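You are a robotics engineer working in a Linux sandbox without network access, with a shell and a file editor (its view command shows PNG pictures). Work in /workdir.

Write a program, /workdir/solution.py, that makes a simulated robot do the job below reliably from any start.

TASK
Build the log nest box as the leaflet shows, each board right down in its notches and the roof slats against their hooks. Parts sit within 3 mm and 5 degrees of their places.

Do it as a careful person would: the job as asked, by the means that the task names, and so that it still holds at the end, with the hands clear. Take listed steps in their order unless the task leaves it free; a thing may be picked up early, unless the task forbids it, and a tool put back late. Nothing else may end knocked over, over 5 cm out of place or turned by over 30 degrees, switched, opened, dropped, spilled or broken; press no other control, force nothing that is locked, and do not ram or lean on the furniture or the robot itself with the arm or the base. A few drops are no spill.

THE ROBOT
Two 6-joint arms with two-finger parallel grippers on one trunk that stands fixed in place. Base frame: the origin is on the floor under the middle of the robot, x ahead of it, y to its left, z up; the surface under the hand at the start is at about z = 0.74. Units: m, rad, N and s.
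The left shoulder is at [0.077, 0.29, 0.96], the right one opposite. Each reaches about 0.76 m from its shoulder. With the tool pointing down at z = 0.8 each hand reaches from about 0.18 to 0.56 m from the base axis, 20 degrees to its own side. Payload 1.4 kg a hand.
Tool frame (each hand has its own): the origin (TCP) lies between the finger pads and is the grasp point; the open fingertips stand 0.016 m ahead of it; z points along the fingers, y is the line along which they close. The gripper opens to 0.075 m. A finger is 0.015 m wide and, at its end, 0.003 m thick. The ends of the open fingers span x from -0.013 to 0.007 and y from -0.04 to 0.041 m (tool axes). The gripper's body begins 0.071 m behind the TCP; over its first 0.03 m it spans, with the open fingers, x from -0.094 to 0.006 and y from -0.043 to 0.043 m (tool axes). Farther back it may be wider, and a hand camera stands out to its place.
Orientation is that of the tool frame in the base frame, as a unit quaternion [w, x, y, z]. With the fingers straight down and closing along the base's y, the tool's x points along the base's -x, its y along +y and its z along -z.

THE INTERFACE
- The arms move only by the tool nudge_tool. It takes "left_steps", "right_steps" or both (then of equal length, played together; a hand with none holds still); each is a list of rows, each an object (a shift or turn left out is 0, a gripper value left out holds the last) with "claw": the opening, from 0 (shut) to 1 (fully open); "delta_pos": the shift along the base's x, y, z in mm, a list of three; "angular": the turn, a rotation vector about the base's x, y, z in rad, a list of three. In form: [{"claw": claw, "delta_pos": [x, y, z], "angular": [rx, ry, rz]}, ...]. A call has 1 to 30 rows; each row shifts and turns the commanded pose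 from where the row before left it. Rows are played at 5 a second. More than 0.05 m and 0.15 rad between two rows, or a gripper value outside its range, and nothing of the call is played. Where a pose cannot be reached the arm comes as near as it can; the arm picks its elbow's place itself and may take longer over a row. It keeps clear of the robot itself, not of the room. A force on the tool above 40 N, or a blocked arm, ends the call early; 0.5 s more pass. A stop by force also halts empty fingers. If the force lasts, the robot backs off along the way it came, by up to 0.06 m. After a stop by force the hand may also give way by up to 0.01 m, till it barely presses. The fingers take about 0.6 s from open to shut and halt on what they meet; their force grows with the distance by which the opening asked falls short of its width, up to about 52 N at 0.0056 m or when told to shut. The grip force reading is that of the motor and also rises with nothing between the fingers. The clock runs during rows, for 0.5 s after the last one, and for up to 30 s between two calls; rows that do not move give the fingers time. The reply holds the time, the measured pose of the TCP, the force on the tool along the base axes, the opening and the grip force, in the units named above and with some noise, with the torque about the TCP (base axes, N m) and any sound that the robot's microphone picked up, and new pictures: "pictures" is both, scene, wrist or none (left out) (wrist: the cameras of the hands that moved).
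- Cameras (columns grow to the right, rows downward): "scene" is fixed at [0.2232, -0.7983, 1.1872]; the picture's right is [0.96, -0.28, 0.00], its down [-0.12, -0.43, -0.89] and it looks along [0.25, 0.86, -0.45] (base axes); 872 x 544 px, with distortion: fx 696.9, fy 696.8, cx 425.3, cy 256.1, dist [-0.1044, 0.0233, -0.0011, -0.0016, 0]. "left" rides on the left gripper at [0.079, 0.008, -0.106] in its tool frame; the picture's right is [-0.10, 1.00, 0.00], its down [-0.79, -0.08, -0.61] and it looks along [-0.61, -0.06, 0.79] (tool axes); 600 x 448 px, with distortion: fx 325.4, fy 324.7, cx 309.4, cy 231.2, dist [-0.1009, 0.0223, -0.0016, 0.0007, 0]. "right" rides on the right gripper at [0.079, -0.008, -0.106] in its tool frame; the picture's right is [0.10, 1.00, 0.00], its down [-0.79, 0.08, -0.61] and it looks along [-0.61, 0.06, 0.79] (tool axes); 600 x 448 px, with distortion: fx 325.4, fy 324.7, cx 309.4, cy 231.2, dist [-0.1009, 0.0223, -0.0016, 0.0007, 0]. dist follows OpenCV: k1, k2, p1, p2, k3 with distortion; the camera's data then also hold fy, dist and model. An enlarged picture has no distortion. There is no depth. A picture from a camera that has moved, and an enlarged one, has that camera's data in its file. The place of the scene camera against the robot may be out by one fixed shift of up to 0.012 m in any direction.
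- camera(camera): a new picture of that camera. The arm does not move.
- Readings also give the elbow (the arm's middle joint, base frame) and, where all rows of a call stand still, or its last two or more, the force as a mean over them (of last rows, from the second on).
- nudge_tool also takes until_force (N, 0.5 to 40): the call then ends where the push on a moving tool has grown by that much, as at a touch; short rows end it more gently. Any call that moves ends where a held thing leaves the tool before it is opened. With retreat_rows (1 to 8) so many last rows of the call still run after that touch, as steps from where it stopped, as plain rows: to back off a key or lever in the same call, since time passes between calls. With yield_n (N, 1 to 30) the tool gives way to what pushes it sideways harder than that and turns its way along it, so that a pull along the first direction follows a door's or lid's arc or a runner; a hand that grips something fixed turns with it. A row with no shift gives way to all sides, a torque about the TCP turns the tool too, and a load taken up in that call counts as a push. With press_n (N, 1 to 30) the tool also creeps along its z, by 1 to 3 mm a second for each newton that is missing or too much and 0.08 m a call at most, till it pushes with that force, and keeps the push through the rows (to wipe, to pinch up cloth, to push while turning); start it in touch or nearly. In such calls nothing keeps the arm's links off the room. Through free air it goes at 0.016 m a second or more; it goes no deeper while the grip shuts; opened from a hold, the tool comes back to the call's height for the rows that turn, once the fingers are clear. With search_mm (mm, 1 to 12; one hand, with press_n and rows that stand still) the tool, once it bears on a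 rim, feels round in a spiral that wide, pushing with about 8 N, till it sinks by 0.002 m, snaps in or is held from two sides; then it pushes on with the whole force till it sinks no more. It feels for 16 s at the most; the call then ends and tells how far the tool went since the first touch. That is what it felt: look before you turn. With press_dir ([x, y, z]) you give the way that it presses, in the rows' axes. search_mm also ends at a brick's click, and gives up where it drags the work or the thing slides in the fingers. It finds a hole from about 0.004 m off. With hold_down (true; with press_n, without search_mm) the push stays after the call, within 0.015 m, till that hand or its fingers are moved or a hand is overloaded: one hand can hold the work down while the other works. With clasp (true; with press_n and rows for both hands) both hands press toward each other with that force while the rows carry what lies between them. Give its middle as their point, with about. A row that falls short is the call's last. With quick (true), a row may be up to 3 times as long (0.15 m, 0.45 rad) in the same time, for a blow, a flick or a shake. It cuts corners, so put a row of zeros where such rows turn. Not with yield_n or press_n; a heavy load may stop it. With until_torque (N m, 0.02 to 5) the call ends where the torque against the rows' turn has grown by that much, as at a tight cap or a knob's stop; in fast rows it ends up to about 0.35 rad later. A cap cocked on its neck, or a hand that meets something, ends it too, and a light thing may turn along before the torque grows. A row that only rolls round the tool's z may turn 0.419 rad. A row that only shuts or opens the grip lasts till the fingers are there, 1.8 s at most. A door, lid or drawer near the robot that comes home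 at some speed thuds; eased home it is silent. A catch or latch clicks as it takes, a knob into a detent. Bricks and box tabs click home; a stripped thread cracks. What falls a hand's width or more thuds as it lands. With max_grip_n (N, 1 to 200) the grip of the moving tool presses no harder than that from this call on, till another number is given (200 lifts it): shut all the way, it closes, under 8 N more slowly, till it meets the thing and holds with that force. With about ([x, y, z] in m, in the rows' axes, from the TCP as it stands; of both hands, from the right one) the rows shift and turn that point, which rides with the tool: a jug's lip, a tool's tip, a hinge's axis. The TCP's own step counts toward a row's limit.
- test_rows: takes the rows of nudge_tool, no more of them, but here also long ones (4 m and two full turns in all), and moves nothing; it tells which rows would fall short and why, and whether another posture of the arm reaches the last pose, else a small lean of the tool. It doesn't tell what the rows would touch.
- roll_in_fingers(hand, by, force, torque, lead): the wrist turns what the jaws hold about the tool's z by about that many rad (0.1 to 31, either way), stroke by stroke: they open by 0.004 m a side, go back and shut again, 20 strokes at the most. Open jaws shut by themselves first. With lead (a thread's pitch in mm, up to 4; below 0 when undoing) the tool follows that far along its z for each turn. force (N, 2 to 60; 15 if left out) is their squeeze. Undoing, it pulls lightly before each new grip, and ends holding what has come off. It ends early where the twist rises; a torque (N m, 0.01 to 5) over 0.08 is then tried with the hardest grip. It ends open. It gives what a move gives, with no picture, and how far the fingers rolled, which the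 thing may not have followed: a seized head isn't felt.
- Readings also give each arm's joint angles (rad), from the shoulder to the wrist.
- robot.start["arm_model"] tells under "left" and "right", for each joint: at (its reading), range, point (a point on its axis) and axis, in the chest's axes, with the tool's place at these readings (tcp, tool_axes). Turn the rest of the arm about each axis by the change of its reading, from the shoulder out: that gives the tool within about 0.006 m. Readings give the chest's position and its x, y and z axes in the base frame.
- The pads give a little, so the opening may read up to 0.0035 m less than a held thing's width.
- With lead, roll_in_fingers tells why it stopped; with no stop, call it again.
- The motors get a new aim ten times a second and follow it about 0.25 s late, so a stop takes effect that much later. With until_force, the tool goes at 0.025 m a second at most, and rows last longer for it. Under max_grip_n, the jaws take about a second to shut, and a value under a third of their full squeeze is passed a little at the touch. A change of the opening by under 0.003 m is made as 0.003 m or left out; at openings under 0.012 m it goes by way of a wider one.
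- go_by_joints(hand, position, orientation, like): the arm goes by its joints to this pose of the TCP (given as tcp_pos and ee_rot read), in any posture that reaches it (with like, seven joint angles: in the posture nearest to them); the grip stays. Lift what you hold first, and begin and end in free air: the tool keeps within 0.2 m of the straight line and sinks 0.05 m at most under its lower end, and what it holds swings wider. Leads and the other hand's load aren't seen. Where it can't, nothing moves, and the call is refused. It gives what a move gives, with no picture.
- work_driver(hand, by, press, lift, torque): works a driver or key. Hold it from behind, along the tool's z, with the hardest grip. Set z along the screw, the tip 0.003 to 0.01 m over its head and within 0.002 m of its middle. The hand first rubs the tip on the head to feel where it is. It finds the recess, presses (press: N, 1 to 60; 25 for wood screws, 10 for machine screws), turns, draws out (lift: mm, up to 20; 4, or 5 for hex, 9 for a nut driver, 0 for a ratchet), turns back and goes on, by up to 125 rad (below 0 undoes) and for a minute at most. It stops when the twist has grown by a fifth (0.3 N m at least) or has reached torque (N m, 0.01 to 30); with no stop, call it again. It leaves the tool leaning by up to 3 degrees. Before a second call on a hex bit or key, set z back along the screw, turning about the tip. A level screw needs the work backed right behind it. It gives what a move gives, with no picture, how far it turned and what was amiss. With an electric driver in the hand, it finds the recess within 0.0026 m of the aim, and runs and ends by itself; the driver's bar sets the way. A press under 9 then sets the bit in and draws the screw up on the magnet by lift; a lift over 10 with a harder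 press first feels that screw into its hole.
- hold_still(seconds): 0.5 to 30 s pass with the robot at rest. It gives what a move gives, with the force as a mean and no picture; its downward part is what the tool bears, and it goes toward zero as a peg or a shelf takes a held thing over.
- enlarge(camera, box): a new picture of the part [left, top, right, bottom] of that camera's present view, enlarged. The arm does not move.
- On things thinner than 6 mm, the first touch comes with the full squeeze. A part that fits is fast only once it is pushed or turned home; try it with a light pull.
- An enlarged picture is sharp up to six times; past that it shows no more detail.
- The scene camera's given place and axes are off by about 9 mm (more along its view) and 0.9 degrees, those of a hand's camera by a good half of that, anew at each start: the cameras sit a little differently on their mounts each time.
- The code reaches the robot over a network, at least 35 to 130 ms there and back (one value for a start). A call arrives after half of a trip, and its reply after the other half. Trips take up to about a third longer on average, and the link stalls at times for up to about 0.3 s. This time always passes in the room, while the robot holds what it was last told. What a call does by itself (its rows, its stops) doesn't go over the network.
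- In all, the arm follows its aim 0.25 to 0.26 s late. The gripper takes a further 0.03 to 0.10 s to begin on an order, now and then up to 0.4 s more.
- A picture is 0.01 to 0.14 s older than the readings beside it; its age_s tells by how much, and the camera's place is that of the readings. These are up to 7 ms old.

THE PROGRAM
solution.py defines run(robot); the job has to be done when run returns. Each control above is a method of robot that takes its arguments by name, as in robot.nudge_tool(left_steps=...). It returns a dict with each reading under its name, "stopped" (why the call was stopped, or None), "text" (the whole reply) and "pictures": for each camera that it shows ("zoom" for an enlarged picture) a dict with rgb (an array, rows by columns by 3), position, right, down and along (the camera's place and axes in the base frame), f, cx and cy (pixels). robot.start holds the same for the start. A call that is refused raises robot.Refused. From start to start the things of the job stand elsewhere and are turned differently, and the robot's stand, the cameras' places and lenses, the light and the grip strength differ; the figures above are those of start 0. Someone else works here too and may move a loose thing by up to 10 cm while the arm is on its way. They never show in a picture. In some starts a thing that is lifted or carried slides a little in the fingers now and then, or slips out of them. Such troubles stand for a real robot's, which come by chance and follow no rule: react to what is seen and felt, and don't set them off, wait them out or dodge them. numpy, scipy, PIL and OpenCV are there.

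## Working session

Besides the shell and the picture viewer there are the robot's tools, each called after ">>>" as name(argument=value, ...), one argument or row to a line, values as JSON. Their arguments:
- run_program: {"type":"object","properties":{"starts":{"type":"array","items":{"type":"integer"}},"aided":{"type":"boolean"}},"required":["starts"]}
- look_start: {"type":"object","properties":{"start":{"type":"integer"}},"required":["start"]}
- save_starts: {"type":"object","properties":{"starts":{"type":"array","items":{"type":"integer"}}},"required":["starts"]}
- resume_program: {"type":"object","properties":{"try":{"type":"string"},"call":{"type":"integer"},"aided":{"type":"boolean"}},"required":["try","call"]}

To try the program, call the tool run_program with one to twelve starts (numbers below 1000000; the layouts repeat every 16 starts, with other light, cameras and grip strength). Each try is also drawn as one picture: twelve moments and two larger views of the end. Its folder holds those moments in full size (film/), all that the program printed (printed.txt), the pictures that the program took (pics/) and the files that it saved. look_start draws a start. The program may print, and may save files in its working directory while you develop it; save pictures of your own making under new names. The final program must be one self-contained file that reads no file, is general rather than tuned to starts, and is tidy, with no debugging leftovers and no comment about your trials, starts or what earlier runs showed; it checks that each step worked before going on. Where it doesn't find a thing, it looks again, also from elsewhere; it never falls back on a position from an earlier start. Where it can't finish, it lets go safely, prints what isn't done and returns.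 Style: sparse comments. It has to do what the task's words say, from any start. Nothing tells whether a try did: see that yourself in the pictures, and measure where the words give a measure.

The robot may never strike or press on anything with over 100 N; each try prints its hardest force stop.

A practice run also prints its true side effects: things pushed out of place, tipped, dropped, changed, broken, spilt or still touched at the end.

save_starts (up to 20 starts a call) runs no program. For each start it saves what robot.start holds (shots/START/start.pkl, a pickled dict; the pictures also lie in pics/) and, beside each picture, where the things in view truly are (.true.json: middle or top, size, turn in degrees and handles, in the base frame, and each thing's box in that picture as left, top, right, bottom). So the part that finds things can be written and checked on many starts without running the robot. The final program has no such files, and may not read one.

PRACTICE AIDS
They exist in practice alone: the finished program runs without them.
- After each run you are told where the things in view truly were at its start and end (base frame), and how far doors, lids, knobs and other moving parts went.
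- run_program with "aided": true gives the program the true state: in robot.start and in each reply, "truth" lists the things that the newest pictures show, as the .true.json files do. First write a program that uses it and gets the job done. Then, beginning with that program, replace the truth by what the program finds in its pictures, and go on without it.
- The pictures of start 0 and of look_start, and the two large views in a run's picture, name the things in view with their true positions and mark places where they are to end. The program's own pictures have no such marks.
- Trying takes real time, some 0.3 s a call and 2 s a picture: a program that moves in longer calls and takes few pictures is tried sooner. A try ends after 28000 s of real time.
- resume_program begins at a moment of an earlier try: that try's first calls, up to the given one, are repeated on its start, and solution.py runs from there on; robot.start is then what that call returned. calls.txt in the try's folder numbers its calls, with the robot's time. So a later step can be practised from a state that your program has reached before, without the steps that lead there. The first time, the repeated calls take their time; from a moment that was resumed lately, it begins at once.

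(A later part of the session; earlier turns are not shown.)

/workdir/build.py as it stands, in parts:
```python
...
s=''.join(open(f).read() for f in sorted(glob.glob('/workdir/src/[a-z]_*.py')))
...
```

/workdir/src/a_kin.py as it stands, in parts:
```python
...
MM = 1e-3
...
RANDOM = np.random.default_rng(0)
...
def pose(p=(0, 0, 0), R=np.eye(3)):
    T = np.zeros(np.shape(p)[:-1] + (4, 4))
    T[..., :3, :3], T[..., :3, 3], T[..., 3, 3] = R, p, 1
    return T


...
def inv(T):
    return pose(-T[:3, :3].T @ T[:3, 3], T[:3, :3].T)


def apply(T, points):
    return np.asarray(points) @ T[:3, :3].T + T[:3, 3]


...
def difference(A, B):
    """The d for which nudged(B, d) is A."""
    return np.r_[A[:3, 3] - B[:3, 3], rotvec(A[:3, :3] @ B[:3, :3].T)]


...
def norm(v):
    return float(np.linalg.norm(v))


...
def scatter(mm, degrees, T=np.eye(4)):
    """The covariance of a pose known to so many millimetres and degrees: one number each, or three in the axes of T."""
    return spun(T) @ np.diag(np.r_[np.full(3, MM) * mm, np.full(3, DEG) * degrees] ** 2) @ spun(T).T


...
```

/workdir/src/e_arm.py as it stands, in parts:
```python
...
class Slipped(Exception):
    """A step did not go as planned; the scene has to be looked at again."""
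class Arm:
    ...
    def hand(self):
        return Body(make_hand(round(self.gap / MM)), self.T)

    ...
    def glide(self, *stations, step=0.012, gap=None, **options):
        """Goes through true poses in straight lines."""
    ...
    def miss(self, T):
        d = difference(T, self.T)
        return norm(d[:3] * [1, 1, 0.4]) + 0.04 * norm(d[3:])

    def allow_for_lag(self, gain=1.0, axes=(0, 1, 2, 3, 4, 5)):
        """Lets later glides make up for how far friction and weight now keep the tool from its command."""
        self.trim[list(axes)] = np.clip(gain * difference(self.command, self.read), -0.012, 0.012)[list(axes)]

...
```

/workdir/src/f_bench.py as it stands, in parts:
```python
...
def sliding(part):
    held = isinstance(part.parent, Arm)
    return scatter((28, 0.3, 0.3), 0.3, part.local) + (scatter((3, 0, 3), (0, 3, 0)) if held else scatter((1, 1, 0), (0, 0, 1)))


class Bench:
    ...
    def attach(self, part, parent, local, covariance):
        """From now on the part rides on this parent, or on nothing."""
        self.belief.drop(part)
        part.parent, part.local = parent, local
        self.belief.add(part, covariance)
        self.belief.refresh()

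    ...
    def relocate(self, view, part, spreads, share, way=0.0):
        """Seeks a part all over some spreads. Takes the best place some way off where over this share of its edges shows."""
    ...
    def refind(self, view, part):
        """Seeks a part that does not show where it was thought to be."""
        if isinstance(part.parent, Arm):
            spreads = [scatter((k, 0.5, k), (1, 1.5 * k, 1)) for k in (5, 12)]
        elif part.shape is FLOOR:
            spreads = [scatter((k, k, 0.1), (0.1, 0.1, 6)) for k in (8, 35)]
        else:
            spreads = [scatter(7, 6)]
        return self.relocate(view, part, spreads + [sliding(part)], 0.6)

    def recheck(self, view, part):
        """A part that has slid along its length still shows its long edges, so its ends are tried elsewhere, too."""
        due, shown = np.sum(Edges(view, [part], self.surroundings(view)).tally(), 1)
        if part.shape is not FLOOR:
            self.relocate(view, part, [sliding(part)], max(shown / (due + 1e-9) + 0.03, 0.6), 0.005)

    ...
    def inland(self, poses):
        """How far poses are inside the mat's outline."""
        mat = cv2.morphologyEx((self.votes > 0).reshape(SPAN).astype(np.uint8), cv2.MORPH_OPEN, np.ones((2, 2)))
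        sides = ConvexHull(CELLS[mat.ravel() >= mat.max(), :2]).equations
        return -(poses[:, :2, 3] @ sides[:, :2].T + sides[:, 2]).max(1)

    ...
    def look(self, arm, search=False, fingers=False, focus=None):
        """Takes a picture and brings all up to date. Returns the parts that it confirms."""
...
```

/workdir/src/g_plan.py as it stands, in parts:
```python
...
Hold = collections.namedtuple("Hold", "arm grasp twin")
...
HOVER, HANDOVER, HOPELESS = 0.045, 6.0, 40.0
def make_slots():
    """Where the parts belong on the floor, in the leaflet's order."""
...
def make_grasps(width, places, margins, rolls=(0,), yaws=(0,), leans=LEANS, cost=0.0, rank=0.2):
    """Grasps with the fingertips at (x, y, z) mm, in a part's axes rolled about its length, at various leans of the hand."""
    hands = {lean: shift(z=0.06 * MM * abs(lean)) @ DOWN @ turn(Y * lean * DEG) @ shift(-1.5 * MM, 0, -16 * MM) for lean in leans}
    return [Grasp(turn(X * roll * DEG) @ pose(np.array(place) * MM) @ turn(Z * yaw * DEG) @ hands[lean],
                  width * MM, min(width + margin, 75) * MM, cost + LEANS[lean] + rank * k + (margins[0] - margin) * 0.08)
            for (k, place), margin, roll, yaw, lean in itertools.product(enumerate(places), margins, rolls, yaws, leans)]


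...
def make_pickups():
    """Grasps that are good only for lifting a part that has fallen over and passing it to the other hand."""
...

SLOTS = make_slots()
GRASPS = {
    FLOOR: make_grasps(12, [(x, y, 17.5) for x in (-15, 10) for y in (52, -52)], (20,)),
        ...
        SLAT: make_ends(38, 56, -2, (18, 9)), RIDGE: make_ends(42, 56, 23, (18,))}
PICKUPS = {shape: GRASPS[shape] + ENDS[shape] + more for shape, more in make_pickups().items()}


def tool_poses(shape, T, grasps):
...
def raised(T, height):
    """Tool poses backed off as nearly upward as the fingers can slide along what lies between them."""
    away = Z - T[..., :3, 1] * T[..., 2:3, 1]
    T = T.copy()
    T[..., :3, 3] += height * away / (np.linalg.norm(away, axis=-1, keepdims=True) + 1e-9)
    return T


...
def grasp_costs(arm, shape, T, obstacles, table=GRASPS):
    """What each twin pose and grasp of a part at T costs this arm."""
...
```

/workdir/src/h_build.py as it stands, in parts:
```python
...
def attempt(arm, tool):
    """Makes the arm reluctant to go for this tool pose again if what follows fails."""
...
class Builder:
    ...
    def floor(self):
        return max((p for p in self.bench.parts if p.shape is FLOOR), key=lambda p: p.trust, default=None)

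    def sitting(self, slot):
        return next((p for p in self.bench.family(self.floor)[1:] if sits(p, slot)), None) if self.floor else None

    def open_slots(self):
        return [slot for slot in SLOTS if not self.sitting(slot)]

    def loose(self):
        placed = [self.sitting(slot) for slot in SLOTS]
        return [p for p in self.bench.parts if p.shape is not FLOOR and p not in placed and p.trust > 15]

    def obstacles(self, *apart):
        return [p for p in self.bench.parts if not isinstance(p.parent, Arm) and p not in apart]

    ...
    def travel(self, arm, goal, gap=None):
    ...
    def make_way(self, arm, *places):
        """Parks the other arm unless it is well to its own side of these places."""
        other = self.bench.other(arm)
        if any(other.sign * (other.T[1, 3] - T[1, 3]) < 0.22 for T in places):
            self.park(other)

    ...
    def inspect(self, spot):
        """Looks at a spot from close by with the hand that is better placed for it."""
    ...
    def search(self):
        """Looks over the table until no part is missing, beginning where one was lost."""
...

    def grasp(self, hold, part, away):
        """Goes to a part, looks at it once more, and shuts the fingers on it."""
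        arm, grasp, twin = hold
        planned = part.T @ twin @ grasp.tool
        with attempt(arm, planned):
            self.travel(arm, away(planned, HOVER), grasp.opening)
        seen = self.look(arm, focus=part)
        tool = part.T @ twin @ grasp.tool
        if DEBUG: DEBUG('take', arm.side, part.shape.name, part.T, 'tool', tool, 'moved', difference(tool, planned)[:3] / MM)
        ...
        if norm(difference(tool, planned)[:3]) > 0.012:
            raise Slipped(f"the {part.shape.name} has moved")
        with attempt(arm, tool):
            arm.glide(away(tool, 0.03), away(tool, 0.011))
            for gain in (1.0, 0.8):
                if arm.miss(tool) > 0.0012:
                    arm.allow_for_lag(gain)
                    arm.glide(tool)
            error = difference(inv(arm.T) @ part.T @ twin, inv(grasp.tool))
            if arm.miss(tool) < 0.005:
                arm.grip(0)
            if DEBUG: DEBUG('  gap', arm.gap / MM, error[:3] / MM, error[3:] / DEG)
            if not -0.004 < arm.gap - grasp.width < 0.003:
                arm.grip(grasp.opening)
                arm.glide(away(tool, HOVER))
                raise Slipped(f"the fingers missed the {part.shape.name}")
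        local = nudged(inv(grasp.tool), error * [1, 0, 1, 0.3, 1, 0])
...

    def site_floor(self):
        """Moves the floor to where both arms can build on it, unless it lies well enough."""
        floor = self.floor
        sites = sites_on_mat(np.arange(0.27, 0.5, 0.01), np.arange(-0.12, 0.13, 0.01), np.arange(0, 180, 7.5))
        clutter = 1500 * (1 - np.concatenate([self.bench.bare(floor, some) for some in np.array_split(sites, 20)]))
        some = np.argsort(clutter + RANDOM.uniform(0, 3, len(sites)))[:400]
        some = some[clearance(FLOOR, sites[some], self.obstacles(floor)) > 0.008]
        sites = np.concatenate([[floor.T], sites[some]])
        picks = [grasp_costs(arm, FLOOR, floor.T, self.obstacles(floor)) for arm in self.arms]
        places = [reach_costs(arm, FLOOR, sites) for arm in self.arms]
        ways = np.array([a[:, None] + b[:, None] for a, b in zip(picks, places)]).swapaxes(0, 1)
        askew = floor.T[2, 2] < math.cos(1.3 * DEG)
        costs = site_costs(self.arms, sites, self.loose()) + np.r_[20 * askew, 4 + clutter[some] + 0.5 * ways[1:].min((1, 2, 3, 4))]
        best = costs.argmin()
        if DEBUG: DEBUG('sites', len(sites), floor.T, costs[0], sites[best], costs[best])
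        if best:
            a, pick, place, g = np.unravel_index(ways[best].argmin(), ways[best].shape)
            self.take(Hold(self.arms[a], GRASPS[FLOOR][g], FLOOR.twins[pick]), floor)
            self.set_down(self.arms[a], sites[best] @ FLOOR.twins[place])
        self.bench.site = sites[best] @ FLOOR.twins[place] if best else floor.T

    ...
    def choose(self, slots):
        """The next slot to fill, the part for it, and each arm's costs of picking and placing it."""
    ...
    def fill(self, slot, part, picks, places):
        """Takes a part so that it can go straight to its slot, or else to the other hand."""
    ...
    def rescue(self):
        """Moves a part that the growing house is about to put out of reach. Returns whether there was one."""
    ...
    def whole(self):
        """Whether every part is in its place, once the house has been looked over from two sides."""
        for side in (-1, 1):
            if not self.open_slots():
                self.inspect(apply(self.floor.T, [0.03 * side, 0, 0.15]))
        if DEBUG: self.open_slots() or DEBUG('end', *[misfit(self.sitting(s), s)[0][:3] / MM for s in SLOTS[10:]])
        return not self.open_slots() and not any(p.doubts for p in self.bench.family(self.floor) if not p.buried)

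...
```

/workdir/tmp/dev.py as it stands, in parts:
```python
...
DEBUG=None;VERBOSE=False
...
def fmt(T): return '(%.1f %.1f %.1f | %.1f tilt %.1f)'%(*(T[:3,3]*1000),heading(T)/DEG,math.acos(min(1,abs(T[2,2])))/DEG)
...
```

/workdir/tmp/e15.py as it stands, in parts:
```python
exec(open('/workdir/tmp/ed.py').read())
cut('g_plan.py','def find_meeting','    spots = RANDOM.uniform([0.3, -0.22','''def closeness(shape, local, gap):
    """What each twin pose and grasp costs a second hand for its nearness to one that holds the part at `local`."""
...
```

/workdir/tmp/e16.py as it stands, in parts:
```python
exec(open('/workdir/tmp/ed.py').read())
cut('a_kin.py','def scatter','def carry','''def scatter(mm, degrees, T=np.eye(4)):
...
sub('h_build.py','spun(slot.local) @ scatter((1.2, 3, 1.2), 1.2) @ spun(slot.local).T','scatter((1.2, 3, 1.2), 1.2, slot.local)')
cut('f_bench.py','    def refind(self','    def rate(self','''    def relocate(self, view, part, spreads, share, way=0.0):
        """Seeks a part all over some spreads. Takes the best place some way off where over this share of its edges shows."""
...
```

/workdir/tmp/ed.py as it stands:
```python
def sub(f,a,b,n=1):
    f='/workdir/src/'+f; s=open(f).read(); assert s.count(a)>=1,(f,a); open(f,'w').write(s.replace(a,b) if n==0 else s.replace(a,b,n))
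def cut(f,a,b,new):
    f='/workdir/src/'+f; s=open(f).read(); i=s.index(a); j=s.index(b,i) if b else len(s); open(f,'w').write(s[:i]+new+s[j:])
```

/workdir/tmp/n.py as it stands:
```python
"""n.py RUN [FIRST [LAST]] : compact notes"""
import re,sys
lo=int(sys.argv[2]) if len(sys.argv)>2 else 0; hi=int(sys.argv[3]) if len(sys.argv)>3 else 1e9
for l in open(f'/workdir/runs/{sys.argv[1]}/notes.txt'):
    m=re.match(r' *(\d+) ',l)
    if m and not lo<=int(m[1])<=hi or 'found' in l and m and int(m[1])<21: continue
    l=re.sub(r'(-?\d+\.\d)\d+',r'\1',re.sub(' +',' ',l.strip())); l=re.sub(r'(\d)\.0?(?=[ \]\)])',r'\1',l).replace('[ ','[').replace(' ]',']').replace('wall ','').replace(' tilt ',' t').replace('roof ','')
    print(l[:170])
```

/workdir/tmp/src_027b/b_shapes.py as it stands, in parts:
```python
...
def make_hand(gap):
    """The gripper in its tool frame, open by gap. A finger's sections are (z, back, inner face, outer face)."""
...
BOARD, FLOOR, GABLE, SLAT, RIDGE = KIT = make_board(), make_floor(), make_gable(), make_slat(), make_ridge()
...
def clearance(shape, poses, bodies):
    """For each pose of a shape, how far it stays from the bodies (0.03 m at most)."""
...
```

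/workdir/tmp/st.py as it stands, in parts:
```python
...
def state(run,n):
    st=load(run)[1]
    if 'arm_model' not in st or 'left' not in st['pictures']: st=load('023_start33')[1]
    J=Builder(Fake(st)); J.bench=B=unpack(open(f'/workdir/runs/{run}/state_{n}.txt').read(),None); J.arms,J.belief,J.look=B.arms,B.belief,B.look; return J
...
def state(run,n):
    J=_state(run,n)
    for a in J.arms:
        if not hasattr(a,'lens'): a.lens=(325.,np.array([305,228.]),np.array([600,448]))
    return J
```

```bash
cd /workdir && sed -n 270,520p src/h_build.py; cat tmp/hooks.py; cat build.py
```

```text
        self.bench.site = sites[best] @ FLOOR.twins[place] if best else floor.T

    # ------------------------------------------------------------ fitting parts into the house

    def supports(self, slot):
        """The two parts that a slot's part rests on, each with the slot that it sits in."""
        return [(self.sitting(s), s) for s in SLOTS if s.stage == min(slot.stage - 1, 5) and self.sitting(s)]

    def seat(self, slot):
        """The slot's pose, following the play in the notches of the parts under it."""
        moved = np.zeros((2, 3))
        for part, below in self.supports(slot):
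            end = int((inv(slot.local) @ below.local)[0, 3] > 0)
            joint = np.array([0.104 * end - 0.052, 0, -0.015 * (slot.shape is BOARD)])
            moved[end] = apply(inv(slot.local) @ part.local @ misfit(part, below)[1] @ inv(below.local) @ slot.local, joint) - joint
        along, across = moved.mean(0)[:2] * [0.4 if slot.shape is SLAT else 1, 1]
        return self.floor.T @ slot.local @ level(along, across, 0, (moved[1, 1] - moved[0, 1]) / 0.104)

    def look_after_touch(self, arm, part, slot):
        self.belief.blur(self.floor, scatter((0.7, 0.7, 0), (0, 0, 0.4)))
        self.belief.sway({p: min(p.local[2, 3] / 0.115, 1.2) for p in self.bench.family(self.floor)[1:]}, scatter((0.8, 0.8, 0), 0))
        for lower, _ in self.supports(slot):
            self.belief.blur(lower, scatter((0.3, 0.4, 0.2), (0.8, 0.1, 0.2), lower.local))
        if arm.held:
            self.check_hold(arm)
            self.belief.blur(arm.held, scatter((1, 0.1, 1), (0.3, 1.5, 0.2)))
        floor = self.floor
        arm.flex(1, 0.4)
        self.look(arm)
        if floor is not self.floor:
            raise Slipped("the floor is not where it was")
        self.watch(arm, part)

    def verify(self, part, slot):
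        """Marks a part as fitted if it lies in its seat; looks again from elsewhere before saying that it does not."""
        for again in range(3):
            if again:
                self.belief.blur(part, scatter(2.5, 2))
                self.inspect(part.T[:3, 3] + RANDOM.uniform(-0.03, 0.03, 3))
            off = difference(inv(self.seat(slot)) @ part.T @ misfit(part, slot)[1], np.eye(4)) + [0, 0, 1.5 * MM, 0, 0, 0]
            if DEBUG: again and DEBUG('  again', off[:3] / MM, off[3:] / DEG, part.doubts)
            part.fitted = not part.doubts and bool(np.all(np.abs(off) < [0.003, 0.0025, 0.0037, 4 * DEG, 2 * DEG, 2 * DEG]))
            if part.fitted:
                return
        raise Slipped(f"the {part.shape.name} does not sit right")

    def placing_costs(self, arm, slot):
        """For each twin pose of the held part."""
        tools = self.floor.T @ slot.local @ arm.held.shape.twins @ inv(arm.held.local)
        return strain(arm, tools, -0.003) + np.minimum(crowding(arm, arm.width + 0.009, tools, self.walls(), least=0), 15)

    def approach(self, arm, tool):
        """Brings the held part close over its seat, once both have been seen."""
        part, floor = arm.held, self.floor
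        self.travel(arm, tool(HOVER))
        for height in (ENTRY, None):
            seen = part in self.look(arm)
            if height:
                self.belief.blur(part, scatter((3, 0.1, 3), (0.3, 3, 0.2)))
            seen |= self.watch(arm, part)
            self.check_hold(arm)
            if DEBUG: self.floor and DEBUG('  hover' if height else '  entry', seen, difference(inv(tool(0) @ part.local) @ part.T, np.eye(4))[:3] / MM)
            if not seen or floor.doubts or floor is not self.floor:
                raise Slipped(f"the {part.shape.name} or the house is not where it should be")
            if height:
                arm.allow_for_lag(0.8)
                arm.glide(tool(height))
        arm.line_up(tool(ENTRY - 0.01))

    def press_home(self, arm, slot, tool):
        """Lowers the held part. Where it catches on a rim, eases it up and tries a little to the side."""
        part, misses, engaged, aside = arm.held, [], 0, (0, 0)
        while len(misses) < 7:
            arm.glide(tool(-0.004 if part.shape is SLAT else -0.007, aside), step=0.008)
            self.look_after_touch(arm, part, slot)
            off = difference(inv(tool(0) @ part.local) @ part.T, np.eye(4))
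            if DEBUG: DEBUG('  down', off[:3] / MM, off[3:] / DEG, 'play', (inv(self.floor.T @ slot.local) @ self.seat(slot))[:2, 3] / MM)
            height = off[2] + 0.05 * abs(off[4])
            engaged += height < 0.0065
            if engaged > 2 or height < 0.003 and (part.shape is not SLAT or abs(off[0] - 0.5 * MM) < 1.2 * MM):
                return
            misses.append(off[:2])
            aside = min(NEARBY, key=lambda a: (norm(a) / 0.0015) ** 2 + sum(2.5 * 0.5 ** (norm(a - m) / MM) ** 2 for m in misses))
            arm.allow_for_lag(0.9, SIDEWAYS)
            arm.glide(*[tool(height + 0.01, aside)] * 2, step=0.008)
        arm.glide(tool(HOVER))
        raise Slipped(f"the {part.shape.name} would not go down")

    def square(self, arm, slot):
        """Draws the house upright, within the play of its notches, by the part that is still held."""
        lean, start = (arm.held.T - self.floor.T @ slot.local)[:3, 3] * [1, 1, 0], arm.T
        arm.allow_for_lag(0, SIDEWAYS)
        for push in (0.0015, 0.003, 0.0045):
            if norm(lean) > 0.0008 and (lean + (arm.T - start)[:3, 3]) @ lean > 0.0002 * norm(lean):
                if DEBUG: DEBUG('  square', lean @ (self.floor.T @ slot.local)[:3, :3] / MM)
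                arm.glide(pose(-lean * (1 + push / norm(lean)) - 0.002 * Z) @ start)

    def place(self, arm, slot):
        part = arm.held
        twin = part.shape.twins[self.placing_costs(arm, slot).argmin()]
        aim = shift(y=slot.spare) @ twin @ shift(-0.5 * MM if part.shape is SLAT else 0.2 * MM)

        def tool(height, aside=(0, 0)):
            return raised(self.seat(slot) @ aim @ shift(*aside) @ inv(part.local), height)

        self.make_way(arm, tool(0))
        with attempt(arm, tool(0)):
            self.approach(arm, tool)
            self.press_home(arm, slot, tool)
        if part.shape is SLAT:
            self.release(arm, self.floor, 0.009, scatter((1.2, 3, 1.2), 1.2, slot.local))
            part.correct(np.r_[-misfit(part, slot)[0][1] * slot.local[:3, 1], 0, 0, 0])
        else:
            self.square(arm, slot)
            self.release(arm, self.floor, 0.016, scatter(1.2, 1.2))
        self.look_after_touch(arm, part, slot)
        if DEBUG: DEBUG('  placed', misfit(part, slot)[0][:3] / MM, misfit(part, slot)[0][3:] / DEG, part.doubts, self.floor.T)
        self.verify(part, slot)
        for lower, _ in self.supports(slot):
            lower.buried = True

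    def choose(self, slots):
        """The next slot to fill, the part for it, and each arm's costs of picking and placing it."""
        slots = [s for s in slots if s.shape is slots[0].shape]
        shape, stage, floor = slots[0].shape, slots[0].stage, self.floor
        parts = [p for p in self.loose() if p.shape is shape]
        picks = [np.array([grasp_costs(arm, shape, p.T, self.obstacles(p), PICKUPS) for p in parts]) for arm in self.arms]
        places = [np.array([grasp_costs(arm, shape, floor.T @ s.local, self.walls()) if s.stage == stage
                            else reach_costs(arm, shape, floor.T @ s.local) for s in slots]) for arm in self.arms]
        near = np.array([max(0.4 - norm(p.T[:2, 3] - floor.T[:2, 3]), 0) + 9 * (p.parent is floor) for p in parts])
        costs = transfer_costs([c.min(1) for c in picks], [c.min(1) for c in places])
        pairs = zip(*linear_sum_assignment(costs + np.outer(near, [2 * s.stage - 20 for s in slots])))
        pairs = [(i, j) for i, j in pairs if slots[j].stage == stage and costs[i, j] < HOPELESS]
        if not pairs:
            self.inspect(RANDOM.choice(parts).T[:3, 3])
            raise Slipped(f"no {shape.name} can be brought to its place")
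        i, j = max(pairs, key=lambda pair: near[pair[0]])
        if DEBUG: DEBUG('choose', shape.name, stage, costs[i, j])
        return slots[j], parts[i], [c[i] for c in picks], [c[j].min(0) for c in places]

    def fill(self, slot, part, picks, places):
        """Takes a part so that it can go straight to its slot, or else to the other hand."""
        grasps, picks, count = PICKUPS[part.shape], np.array(picks), len(GRASPS[part.shape])
        onward = np.full(picks.shape[::2], 5 * HANDOVER)
        onward[:, :count] = np.minimum(places, 4 * HANDOVER)
        for a, g in zip(*np.unravel_index(np.argsort(picks.min(1), None)[:60], onward.shape)):
            if picks[a, :, g].min() + HANDOVER + 1 < (picks.min(1) + onward).min():
                meeting = self.meeting(self.arms[a], part, inv(grasps[g].tool), grasps[g].width, places)
                onward[a, g] = min(onward[a, g], HANDOVER + 0.5 * meeting[0])
        costs = picks + onward[:, None]
        a, twin, g = np.unravel_index(costs.argmin(), costs.shape)
        self.take(Hold(self.arms[a], grasps[g], part.shape.twins[twin]), part)
        self.deliver(self.arms[a], [slot])

    def deliver(self, arm, slots):
        """Fits the held part into one of these slots if this hold will do; else passes it on, or lays it down."""
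        part = arm.held
        slots = [s for s in slots if s.shape is part.shape]
        if slots:
            costs = [self.placing_costs(arm, s).min() for s in slots]
            places = [np.min([grasp_costs(a, part.shape, self.floor.T @ s.local, self.walls()) for s in slots], (0, 1))
                      for a in self.arms if min(costs) > HANDOVER]
            if min(costs) < np.min(places, initial=HOPELESS) + HANDOVER + 1:
                return self.place(arm, slots[np.argmin(costs)])
            self.look(arm)
            _, tool, hold = self.meeting(arm, part, part.local, arm.gap, places)
            if hold:
                return self.hand_over(arm, tool, hold)
        self.put_aside(arm)

    def rescue(self):
        """Moves a part that the growing house is about to put out of reach. Returns whether there was one."""
        for part in self.loose():
            coming = self.coming(part.shape, 1)
            if coming and norm(part.T[:2, 3] - self.floor.T[:2, 3]) < 0.24:
                now, later = ([grasp_costs(arm, part.shape, part.T, self.obstacles(part) + more, PICKUPS) for arm in self.arms]
                              for more in ([], coming))
                if np.min(later) > max(np.min(now) + 0.5, 3.2):
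                    if DEBUG: DEBUG('rescue', part.shape.name, np.min(now))
                    a, twin, g = np.unravel_index(np.argmin(now), np.shape(now))
                    self.take(Hold(self.arms[a], PICKUPS[part.shape][g], part.shape.twins[twin]), part)
                    self.put_aside(self.arms[a])
                    return True
        return False

    def step(self):
        holding, slots = [arm for arm in self.arms if arm.held], self.open_slots()
        doubted = [p for p in self.obstacles() if p.doubts and not p.buried]
        if doubted:
            self.inspect(self.bench.family(doubted[0])[-1].T[:3, 3])
            if doubted[0].doubts > 3 and doubted[0].parent:
                self.bench.forget(doubted[0])
        elif holding:
            self.deliver(holding[0], [s for s in slots if s.stage == slots[0].stage and self.floor])
        elif self.bench.last_lost is not None or not slots:
            self.search()
        elif not self.floor or not any(p.shape is slots[0].shape for p in self.loose()):
            self.search()
            if not self.floor or not any(p.shape is slots[0].shape for p in self.loose()):
                raise Slipped(f"no {slots[0].shape.name if self.floor else FLOOR.name} was found")
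        elif len(slots) == len(SLOTS) and norm(difference(self.floor.T, self.bench.site) * [1, 1, 1, 0.5, 0.5, 0.05]) > 0.012:
            self.site_floor()
        elif not self.rescue():
            self.fill(*self.choose(slots))

    def whole(self):
        """Whether every part is in its place, once the house has been looked over from two sides."""
        for side in (-1, 1):
            if not self.open_slots():
                self.inspect(apply(self.floor.T, [0.03 * side, 0, 0.15]))
        if DEBUG: self.open_slots() or DEBUG('end', *[misfit(self.sitting(s), s)[0][:3] / MM for s in SLOTS[10:]])
        return not self.open_slots() and not any(p.doubts for p in self.bench.family(self.floor) if not p.buried)

    def build(self):
        """Works on until the house is whole, or until many steps in a row have not brought it further."""
        fewest, patience = len(SLOTS), PATIENCE
        while patience:
            patience -= 1
            try:
                if self.whole():
                    return
                self.step()
            except (Slipped, self.robot.Refused) as trouble:
                if DEBUG: DEBUG('TROUBLE', trouble)
                print(trouble)
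            if len(self.open_slots()) < fewest:
                fewest, patience = len(self.open_slots()), PATIENCE

    def wind_up(self):
        """Lays down what is still held, takes the hands away and tells what is left undone."""
        for arm in sorted(self.arms, key=lambda a: bool(a.held)):
            for action in [self.put_aside] * 3 + [self.park] * 2:
                with contextlib.suppress(Slipped, self.robot.Refused):
                    if arm.held or action == self.park:
                        action(arm)
        left = collections.Counter(slot.shape.name for slot in self.open_slots())
        print("Not in place: " + ", ".join(f"{n} {name}" for name, n in left.items()) if left else "The nest box is built.")


def run(robot):
    builder = Builder(robot)
    try:
        builder.survey()
        builder.build()
    finally:
        builder.wind_up()


import pickle, time, traceback
np.set_printoptions(precision=2, suppress=True, linewidth=170)
NOTES, VERBOSE = [], False


def fmt(T):
    return '(%.1f %.1f %.1f | %.1f tilt %.1f)' % (*(T[:3, 3] * 1000), heading(T) / DEG, math.acos(min(1, abs(T[2, 2]))) / DEG)


def DEBUG(*a):
    NOTES.append(' '.join(str(fmt(x) if isinstance(x, np.ndarray) and x.shape == (4, 4) else '%.2f' % x if isinstance(x, float) else x) for x in a))
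    FILE.write('%3d %s\n' % (FIRST + len(CALLS), NOTES[-1])); FILE.flush()


def bare(r):
    return {**r, 'pictures': {k: {a: b for a, b in p.items() if a != 'rgb'} for k, p in r.get('pictures', {}).items()}}


CALLS = []


class Recorder:
    def __init__(self, robot):
        self.robot, self.start, self.Refused = robot, robot.start, robot.Refused

    def __getattr__(self, name):
        def call(**k):
            t = time.time()
            try:
                r = getattr(self.robot, name)(**k)
            except self.Refused as e:
                CALLS.append((name, k, str(e), time.time() - t)); DEBUG('REFUSED', str(e)[:200])
                raise
            CALLS.append((name, k, bare(r), time.time() - t))
            if name == 'nudge_tool' and 'out of reach' in r['text']: DEBUG('REACH', r['text'].split('out of reach')[1][35:130].split('\n')[0])
            if r.get('stopped'): DEBUG('STOPPED', r['stopped'], r['text'][:200].replace('\n', ' '))
            return r
        return call


import io, base64, zlib
FIRST = 0


def named():
    return {k: v for k, v in globals().items() if isinstance(v, (Shape, type))}


class Packer(pickle.Pickler):
    def persistent_id(self, obj):
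        if isinstance(obj, Recorder): return 'robot'
        if isinstance(obj, (Shape, type)): return next((k for k, v in named().items() if v is obj), None)


def unpack(text, robot):
    u = pickle.Unpickler(io.BytesIO(zlib.decompress(base64.b64decode(text))))
    u.persistent_load = lambda k: robot if k == 'robot' else globals()[k]
    return u.load()


def snapshot(bench):
    f = io.BytesIO(); Packer(f).dump(bench)
    open('state_%d.txt' % (FIRST + len(CALLS)), 'wb').write(base64.b64encode(zlib.compress(f.getvalue())))


plain_step = Builder.step
Builder.step = lambda self: (snapshot(self.bench), plain_step(self))[1]
inner_run = run
if 'STATE' in globals():
    FIRST = STATE[0]

    def inner_run(robot):
        global Bench
        bench, real = unpack(STATE[1], robot), Bench
        Bench = lambda robot: bench
        builder = Builder(robot)
        Bench = real
        resumed(builder) if "resumed" in globals() else builder.build()
        builder.wind_up()


def run(robot):
    global FILE
    FILE = open('notes.txt', 'w')
    t = time.time()
    try:
        inner_run(Recorder(robot))
    except Exception:
        print(traceback.format_exc()[-900:]); DEBUG(traceback.format_exc())
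    finally:
        print('calls %d, real %.0f s, in calls %.0f s' % (len(CALLS), time.time() - t, sum(c[3] for c in CALLS)))
        pickle.dump((robot.start, CALLS), open('log.pkl', 'wb'))
"""build.py [final | dev | EXPERIMENT.py] [RUN CALL to resume from]: joins src/*.py into solution.py"""
import glob,re,sys
mode=sys.argv[1] if len(sys.argv)>1 else 'dev'
s=''.join(open(f).read() for f in sorted(glob.glob('/workdir/src/[a-z]_*.py')))
if mode=='final':
    s=re.sub(r'(?m)^ *if DEBUG: .*\n','',s); assert 'DEBUG' not in s
else:
    if mode!='dev': s+='\n\n'+open(mode).read()
    if len(sys.argv)>2: s+='\nSTATE=(%s,%r)\n'%(sys.argv[3],open(f'/workdir/runs/{sys.argv[2]}/state_{sys.argv[3]}.txt').read())
    s+=open('/workdir/tmp/hooks.py').read()
compile(s,'solution.py','exec'); open('/workdir/solution.py','w').write(s); print(len(s.splitlines()),'lines')
```

```bash
cd /workdir && cp -r src tmp/src_028b && cat tmp/ed.py && cat tmp/st.py && cat tmp/w.py && cat tmp/keep.sh && python tmp/w.py 028_start48 340 372 | cut -c1-200
```

```text
def sub(f,a,b,n=1):
    f='/workdir/src/'+f; s=open(f).read(); assert s.count(a)>=1,(f,a); open(f,'w').write(s.replace(a,b) if n==0 else s.replace(a,b,n))
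def cut(f,a,b,new):
    f='/workdir/src/'+f; s=open(f).read(); i=s.index(a); j=s.index(b,i) if b else len(s); open(f,'w').write(s[:i]+new+s[j:])
exec(open('/workdir/tmp/dev.py').read())
import io,base64,zlib
class Recorder: pass
exec(open('/workdir/tmp/hooks.py').read().split('FIRST = 0')[1].split('def snapshot')[0])
def state(run,n):
    st=load(run)[1]
    if 'arm_model' not in st or 'left' not in st['pictures']: st=load('023_start33')[1]
    J=Builder(Fake(st)); J.bench=B=unpack(open(f'/workdir/runs/{run}/state_{n}.txt').read(),None); J.arms,J.belief,J.look=B.arms,B.belief,B.look; return J
_state=state
def state(run,n):
    J=_state(run,n)
    for a in J.arms:
        if not hasattr(a,'lens'): a.lens=(325.,np.array([305,228.]),np.array([600,448]))
    return J
"""w.py RUN FIRST LAST : compact notes without the routine lines"""
import subprocess,sys,re
L=subprocess.run(['python','/workdir/tmp/n.py']+sys.argv[1:],capture_output=True,text=True).stdout.splitlines(); n=0
for l in L:
    if re.search(r'square|outlook| gap | line | hover ',l): continue
    if 'entry' in l or 'TROUBLE' in l or 'placed' in l: n=0
    n+='down [' in l
    if n>3 and ('watch' in l or 'down [' in l and n%3): continue
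    print(re.sub(r' play .*| moved .*| tool .*| clock.*','',l)[:110])
# copies the pictures of runs to where they last
for d in /workdir/runs/$1*; do k=/workdir/keep/$(basename $d); mkdir -p $k; cp $d/pics/*_zoom.png $k/; done; du -sh /workdir/keep
343 watch True [-0 -0.2 0.1 -0.1 -0.1 0]
343 placed [0.8 1.2 0.3] [-0 0.1 0.3] 0 (379.6 13.4 749.5 | -97.2 t0.1)
343 choose slat 6 0.0
345 take right slat (442.1 -237.9 754.2 | 0.3 t0.1)
351 TROUBLE the fingers missed the slat
351 choose slat 6 1.4
353 refind slat (437.3 -235.1 748.2 | -0.3 t2.8) 6.4 51.8
353 lost slat (442 -237.9 754.2 | 0.3 t0.1)
353 found slat (432.8 -196.4 754 | -1.6 t0.1) 35.3 0
353 take right slat (442 -237.9 754.2 | 0.3 t0.1)
353 TROUBLE the slat is not where it was
353 inspect [432.7 -196.4 754] right (439.5 -233.8 868.7 | 96.7 t16.2)
356 TROUBLE no slat can be brought to its place
356 inspect [271.8 -238.8 754.1] right (299.2 -255.6 867.4 | 149.4 t13.1)
358 TROUBLE no slat can be brought to its place
358 inspect [441.6 -157.7 754.3] right (460.1 -188.7 868.3 | 116.4 t15.2)
360 TROUBLE no slat can be brought to its place
360 inspect [432.5 -195.6 753.9] right (455.4 -231.5 870.1 | 110.1 t18.6)
362 TROUBLE no slat can be brought to its place
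362 inspect [432.5 -195.5 753.9] right (449.4 -227.3 868.7 | 111.2 t15.2)
364 TROUBLE no slat can be brought to its place
364 inspect [432.4 -195.5 753.9] right (447.7 -230.4 873.6 | 121.1 t16.5)
366 TROUBLE no slat can be brought to its place
366 inspect [432.4 -195.5 753.9] right (449.8 -240.7 870.6 | 119.1 t21.5)
368 TROUBLE no slat can be brought to its place
368 inspect [441.6 -157.7 754.3] right (468.2 -190.9 869.8 | 136.6 t18.6)
370 TROUBLE no slat can be brought to its place
370 inspect [271.9 -239 754.1] right (313 -260.3 873.2 | 143.3 t20.4)
372 TROUBLE no slat can be brought to its place
372 inspect [441.6 -157.7 754.3] right (461.9 -197.6 869.9 | 106.8 t19.7)
```

```bash
cd /workdir && cat > tmp/e17.py <<'EOF'
exec(open('/workdir/tmp/ed.py').read())
sub('g_plan.py','''SLOTS = make_slots()
''','''def make_shoves(shape):
    """Places just behind a resting part's end from which the fingertips can push it along the mat."""
    shoves = []
    for rest in shape.rests:
        corners = apply(rest, shape.corners) / MM
        low, high = corners.min(0), corners.max(0)
        place = low[0] - 15, (low[1] + high[1]) / 2, min(0.3 * high[2], 12)
        grasps = make_grasps(0, [place], (round(0.45 * (high[1] - low[1])),), yaws=(0, 180))
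        shoves += [grasp._replace(tool=inv(rest) @ grasp.tool) for grasp in grasps]
    return shoves


SLOTS = make_slots()
''')
sub('g_plan.py','''for shape, more in make_pickups().items()}
''','''for shape, more in make_pickups().items()}
SHOVES = {shape: make_shoves(shape) for shape in PICKUPS}
''')
cut('h_build.py','''    def grasp(self, hold, part, away):''','''            error = difference(inv(arm.T) @ part.T @ twin''','''    def reach(self, hold, part, away):
        """Goes to a part, looks at it once more, and sets the fingers at it. Returns the tool's goal."""
        arm, grasp, twin = hold
        planned = part.T @ twin @ grasp.tool
        with attempt(arm, planned):
            self.travel(arm, away(planned, HOVER), grasp.opening)
        seen = self.look(arm, focus=part)
        tool = part.T @ twin @ grasp.tool
        if DEBUG: DEBUG('take', arm.side, part.shape.name, part.T, 'tool', tool, 'moved', difference(tool, planned)[:3] / MM)
        with attempt(arm, tool):
            if part not in seen:
                raise Slipped(f"the {part.shape.name} is not where it was")
        if norm(difference(tool, planned)[:3]) > 0.012:
            raise Slipped(f"the {part.shape.name} has moved")
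        arm.glide(away(tool, 0.03), away(tool, 0.011))
        for gain in (1.0, 0.8):
            if arm.miss(tool) > 0.0012:
                arm.allow_for_lag(gain)
                arm.glide(tool)
        return tool

    def grasp(self, hold, part, away):
        arm, grasp, twin = hold
        tool = self.reach(hold, part, away)
        with attempt(arm, tool):
''')
sub('h_build.py','''    def site_floor(self):''','''    def shove(self, parts):
        """Pushes one of some parts that are hemmed in along its length, to where it can be taken."""
        options = [(HOPELESS, None, None, None)]
        for part in parts:
            shape, obstacles = part.shape, self.obstacles(part)
            starts = [grasp_costs(arm, shape, part.T, self.obstacles(), SHOVES) for arm in self.arms]
            for (k, twin), way in itertools.product(enumerate(shape.twins), (0.03, 0.05, 0.075, 0.1)):
                path = part.T @ twin @ pose(np.outer(np.linspace(0, way, 5), X))
                room = clearance(shape, path, obstacles)
                if np.isinf(np.min(starts, 0)[k]).all() or room.min() < min(room[0], 0) - 0.004:
                    continue
                after = min(grasp_costs(arm, shape, path[-1], obstacles, PICKUPS).min() for arm in self.arms)
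                after += 10 * way + 60 * max(0.06 - self.bench.inland(path)[-1], 0)
                for arm, costs in zip(self.arms, starts):
                    costs = after + costs[k] + sum(0.3 * grasp_costs(arm, shape, T, obstacles, SHOVES)[0] for T in path[2::2])
                    options.append((costs.min(), Hold(arm, SHOVES[shape][costs.argmin()], twin), part, way))
        cost, hold, part, way = min(options, key=lambda option: option[0])
        if DEBUG: DEBUG('shove', cost, way)
        if not hold:
            raise Slipped(f"no {parts[0].shape.name} can be taken")
        self.make_way(hold.arm, part.T)
        tool, toward = self.reach(hold, part, raised), (part.T @ hold.twin)[:3, 0]
        tool = pose(toward * (way + clearance(hold.arm.hand.shape, [tool], [part]))) @ tool
        hold.arm.glide(tool, tool, step=0.008)
        hold.arm.glide(raised(pose(-0.005 * toward) @ hold.arm.T, HOVER))
        self.bench.attach(part, None, pose(toward * way) @ part.T, scatter((6, 5, 0.5), (0.5, 0.5, 5), part.T))
        self.look(hold.arm)

    def site_floor(self):''')
cut('h_build.py','''        pairs = zip(*linear_sum_assignment(costs''','''        i, j = max(pairs, key''','''        due = np.array([s.stage == stage for s in slots])
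        dread = np.outer(near, [2 * s.stage - 20 for s in slots]) + 9 * HOPELESS * (costs >= HOPELESS) * due
        pairs = [(i, j) for i, j in zip(*linear_sum_assignment(costs + dread)) if due[j] and costs[i, j] < HOPELESS]
        if not pairs:
            return None
''')
sub('h_build.py','''    def choose(self, slots):''','''    def choose(self, slots, parts):''')
sub('h_build.py','''        parts = [p for p in self.loose() if p.shape is shape]
        picks =''','''        picks =''')
cut('h_build.py','''        elif not self.floor or not any(p.shape is slots[0].shape''','''    def whole(self):''','''        elif not self.floor or not self.loose(slots[0].shape):
            self.search()
            if not self.floor or not self.loose(slots[0].shape):
                raise Slipped(f"no {slots[0].shape.name if self.floor else FLOOR.name} was found")
        elif len(slots) == len(SLOTS) and norm(difference(self.floor.T, self.bench.site) * [1, 1, 1, 0.5, 0.5, 0.05]) > 0.012:
            self.site_floor()
        elif not self.rescue():
            self.fetch(slots, self.loose(slots[0].shape))

''')
sub('h_build.py','''    def step(self):''','''    def fetch(self, slots, parts):
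        choice = self.choose(slots, parts)
        if choice:
            return self.fill(*choice)
        self.inspect(RANDOM.choice(parts).T[:3, 3])
        if parts == self.loose(slots[0].shape) and self.floor and not self.choose(slots, parts):
            self.shove(parts)

    def step(self):''')
cut('h_build.py','''    def loose(self):''','''    def obstacles(''','''    def loose(self, *shapes):
        placed = [self.sitting(slot) for slot in SLOTS]
        return [p for p in self.bench.parts if p.shape in (shapes or PICKUPS) and p not in placed and p.trust > 15]

''')
sub('f_bench.py','''        return self.relocate(view, part, spreads + [sliding(part)], 0.6)''','''        return self.relocate(view, part, spreads + [sliding(part)], 0.48 if isinstance(part.parent, Arm) else 0.6)''')
sub('f_bench.py','''max(shown / (due + 1e-9) + 0.03, 0.6), 0.005)''','''max(shown / (due + 1e-9) + 0.03, 0.5), 0.005)''')
EOF
python tmp/e17.py && python build.py dev && cat > tmp/t70.py <<'EOF'
exec(open('/workdir/tmp/st.py').read())
import time
J=state('028_start48',356)
parts=[p for p in J.loose(SLAT) if p.T[0,3]>0.4]
print([fmt(p.T) for p in J.loose(SLAT)])
print(J.choose(J.open_slots(),J.loose(SLAT))[1].T[:3,3], J.choose(J.open_slots(),parts))
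class Stop(Exception): pass
def mw(*a): pass
def reach(hold,part,away):
    print(hold.arm.side, fmt(part.T), fmt(part.T@hold.twin@hold.grasp.tool), hold.grasp.opening, clearance(make_hand(17),[part.T@hold.twin@hold.grasp.tool],[part])); raise Stop
J.make_way=mw; J.reach=reach
t=time.time()
try: J.shove(parts)
except Stop: pass
print(time.time()-t)
EOF
OMP_NUM_THREADS=1 python tmp/t70.py
```

```text
2174 lines
['(271.9 -238.9 754.2 | 0.3 tilt 0.1)', '(441.6 -157.7 754.4 | 0.3 tilt 0.1)', '(432.6 -195.8 753.9 | -1.7 tilt 0.1)']
[ 0.27 -0.24  0.75] None
right (441.6 -157.7 754.4 | 0.3 tilt 0.1) (531.3 -157.2 771.0 | -179.7 tilt 10.0) 0.017 [0.01]
3.65197491645813
```

>>> resume_program(
  try="028_start48",
  call=356,
  aided=true,
)

```text
start 48: the program ran to its end; ended at 461 s after 0 calls; force stops 0; side effects: none; picture: runs/029_start48/film.png
truly, at the start (base frame, m): nest box floor middle [0.393, 0.032, 0.767], turned -26.0 degrees; notched wall board middle [0.27, 0.191, 0.77], turned 0.0 degrees; notched wall board middle [0.442, 0.19, 0.77], turned 0.0 degrees; notched wall board middle [0.27, 0.236, 0.77], turned 0.0 degrees; notched wall board middle [0.442, 0.235, 0.77], turned 0.0 degrees; notched wall board middle [0.27, 0.281, 0.77], turned 0.0 degrees; notched wall board middle [0.442, 0.28, 0.77], turned 0.0 degrees; notched wall board middle [0.27, 0.326, 0.77], turned 0.0 degrees; notched wall board middle [0.442, 0.325, 0.77], turned 0.0 degrees; notched wall board middle [0.27, 0.371, 0.77], turned 0.0 degrees; notched wall board middle [0.442, 0.37, 0.77], turned 0.0 degrees; entrance gable middle [0.272, -0.329, 0.781], turned 0.0 degrees; plain gable middle [0.44, -0.33, 0.781], turned 0.0 degrees; green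 roof slat middle [0.271, -0.159, 0.757], turned -90.0 degrees; green roof slat middle [0.441, -0.16, 0.757], turned -90.0 degrees; green roof slat middle [0.271, -0.239, 0.757], turned -90.0 degrees
truly, at the end (base frame, m): nest box floor middle [0.38, 0.011, 0.767], turned -98.0 degrees; notched wall board middle [0.387, 0.063, 0.785], turned -8.0 degrees; notched wall board middle [0.373, -0.04, 0.785], turned -8.0 degrees; notched wall board middle [0.328, 0.018, 0.805], turned -98.0 degrees; notched wall board middle [0.431, 0.004, 0.805], turned -98.0 degrees; notched wall board middle [0.387, 0.063, 0.825], turned -8.0 degrees; notched wall board middle [0.373, -0.04, 0.825], turned -7.0 degrees; notched wall board middle [0.328, 0.018, 0.845], turned -97.0 degrees; notched wall board middle [0.431, 0.005, 0.845], turned -97.0 degrees; notched wall board middle [0.386, 0.063, 0.865], turned -7.0 degrees; notched wall board middle [0.373, -0.041, 0.865], turned -7.0 degrees; entrance gable middle [0.328, 0.017, 0.896], turned 83.0 degrees; plain gable middle [0.431, 0.004, 0.896], turned 83.0 degrees; green roof slat middle [0.387, 0.068, 0.895], turned 83.0 degrees; green roof slat middle [0.441, -0.158, 0.757], turned -92.0 degrees; green roof slat middle [0.271, -0.239, 0.757], turned -90.0 degrees
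Traceback (most recent call last):
  File "solution.py", line 2169, in run
    inner_run(Recorder(robot))
    ~~~~~~~~~^^^^^^^^^^^^^^^^^
  File "solution.py", line 2075, in run
    builder = Builder(robot)
  File "solution.py", line 1565, in __init__
    self.robot, self.bench = robot, Bench(robot)
                                    ~~~~~^^^^^^^
  File "solution.py", line 947, in __init__
    self.arms = [Arm(robot, side, self.belief) for side in ("left", "right")]
                 ~~~^^^^^^^^^^^^^^^^^^^^^^^^^^
  File "solution.py", line 761, in __init__
    self.mount = inv(self.read) @ camera_pose(start["pictures"][side])
                                              ~~~~~~~~~~~~~~~~~^^^^^^
KeyError: 'left'

calls 0, real 0 s, in calls 0 s
```

```bash
cd /workdir && python build.py dev 028_start48 356
```

```text
2176 lines
```

>>> resume_program(
  try="028_start48",
  call=356,
  aided=true,
)

```text
start 48: the program ran to its end; ended at 711 s after 184 calls; force stops 0; side effects: none; picture: runs/030_start48/film.png
truly, at the start (base frame, m): nest box floor middle [0.393, 0.032, 0.767], turned -26.0 degrees; notched wall board middle [0.27, 0.191, 0.77], turned 0.0 degrees; notched wall board middle [0.442, 0.19, 0.77], turned 0.0 degrees; notched wall board middle [0.27, 0.236, 0.77], turned 0.0 degrees; notched wall board middle [0.442, 0.235, 0.77], turned 0.0 degrees; notched wall board middle [0.27, 0.281, 0.77], turned 0.0 degrees; notched wall board middle [0.442, 0.28, 0.77], turned 0.0 degrees; notched wall board middle [0.27, 0.326, 0.77], turned 0.0 degrees; notched wall board middle [0.442, 0.325, 0.77], turned 0.0 degrees; notched wall board middle [0.27, 0.371, 0.77], turned 0.0 degrees; notched wall board middle [0.442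, 0.37, 0.77], turned 0.0 degrees; entrance gable middle [0.272, -0.329, 0.781], turned 0.0 degrees; plain gable middle [0.44, -0.33, 0.781], turned 0.0 degrees; green roof slat middle [0.271, -0.159, 0.757], turned -90.0 degrees; green roof slat middle [0.441, -0.16, 0.757], turned -90.0 degrees; green roof slat middle [0.271, -0.239, 0.757], turned -90.0 degrees
truly, at the end (base frame, m): nest box floor middle [0.38, 0.011, 0.767], turned -98.0 degrees; notched wall board middle [0.388, 0.062, 0.785], turned -8.0 degrees; notched wall board middle [0.373, -0.041, 0.785], turned -8.0 degrees; notched wall board middle [0.329, 0.018, 0.805], turned -98.0 degrees; notched wall board middle [0.432, 0.004, 0.805], turned -98.0 degrees; notched wall board middle [0.387, 0.062, 0.825], turned -7.0 degrees; notched wall board middle [0.373, -0.041, 0.825], turned -7.0 degrees; notched wall board middle [0.329, 0.017, 0.845], turned -97.0 degrees; notched wall board middle [0.432, 0.004, 0.845], turned -97.0 degrees; notched wall board middle [0.387, 0.062, 0.864], turned -7.0 degrees; notched wall board middle [0.374, -0.042, 0.864], turned -7.0 degrees; entrance gable middle [0.329, 0.016, 0.896], turned 83.0 degrees; plain gable middle [0.432, 0.004, 0.896], turned 83.0 degrees; green roof slat middle [0.388, 0.068, 0.895], turned 83.0 degrees; green roof slat middle [0.379, -0.017, 0.917], turned -97.0 degrees; green roof slat middle [0.373, -0.048, 0.895], turned -97.0 degrees
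the ridge would not go down
The nest box is built.
calls 184, real 693 s, in calls 642 s
```

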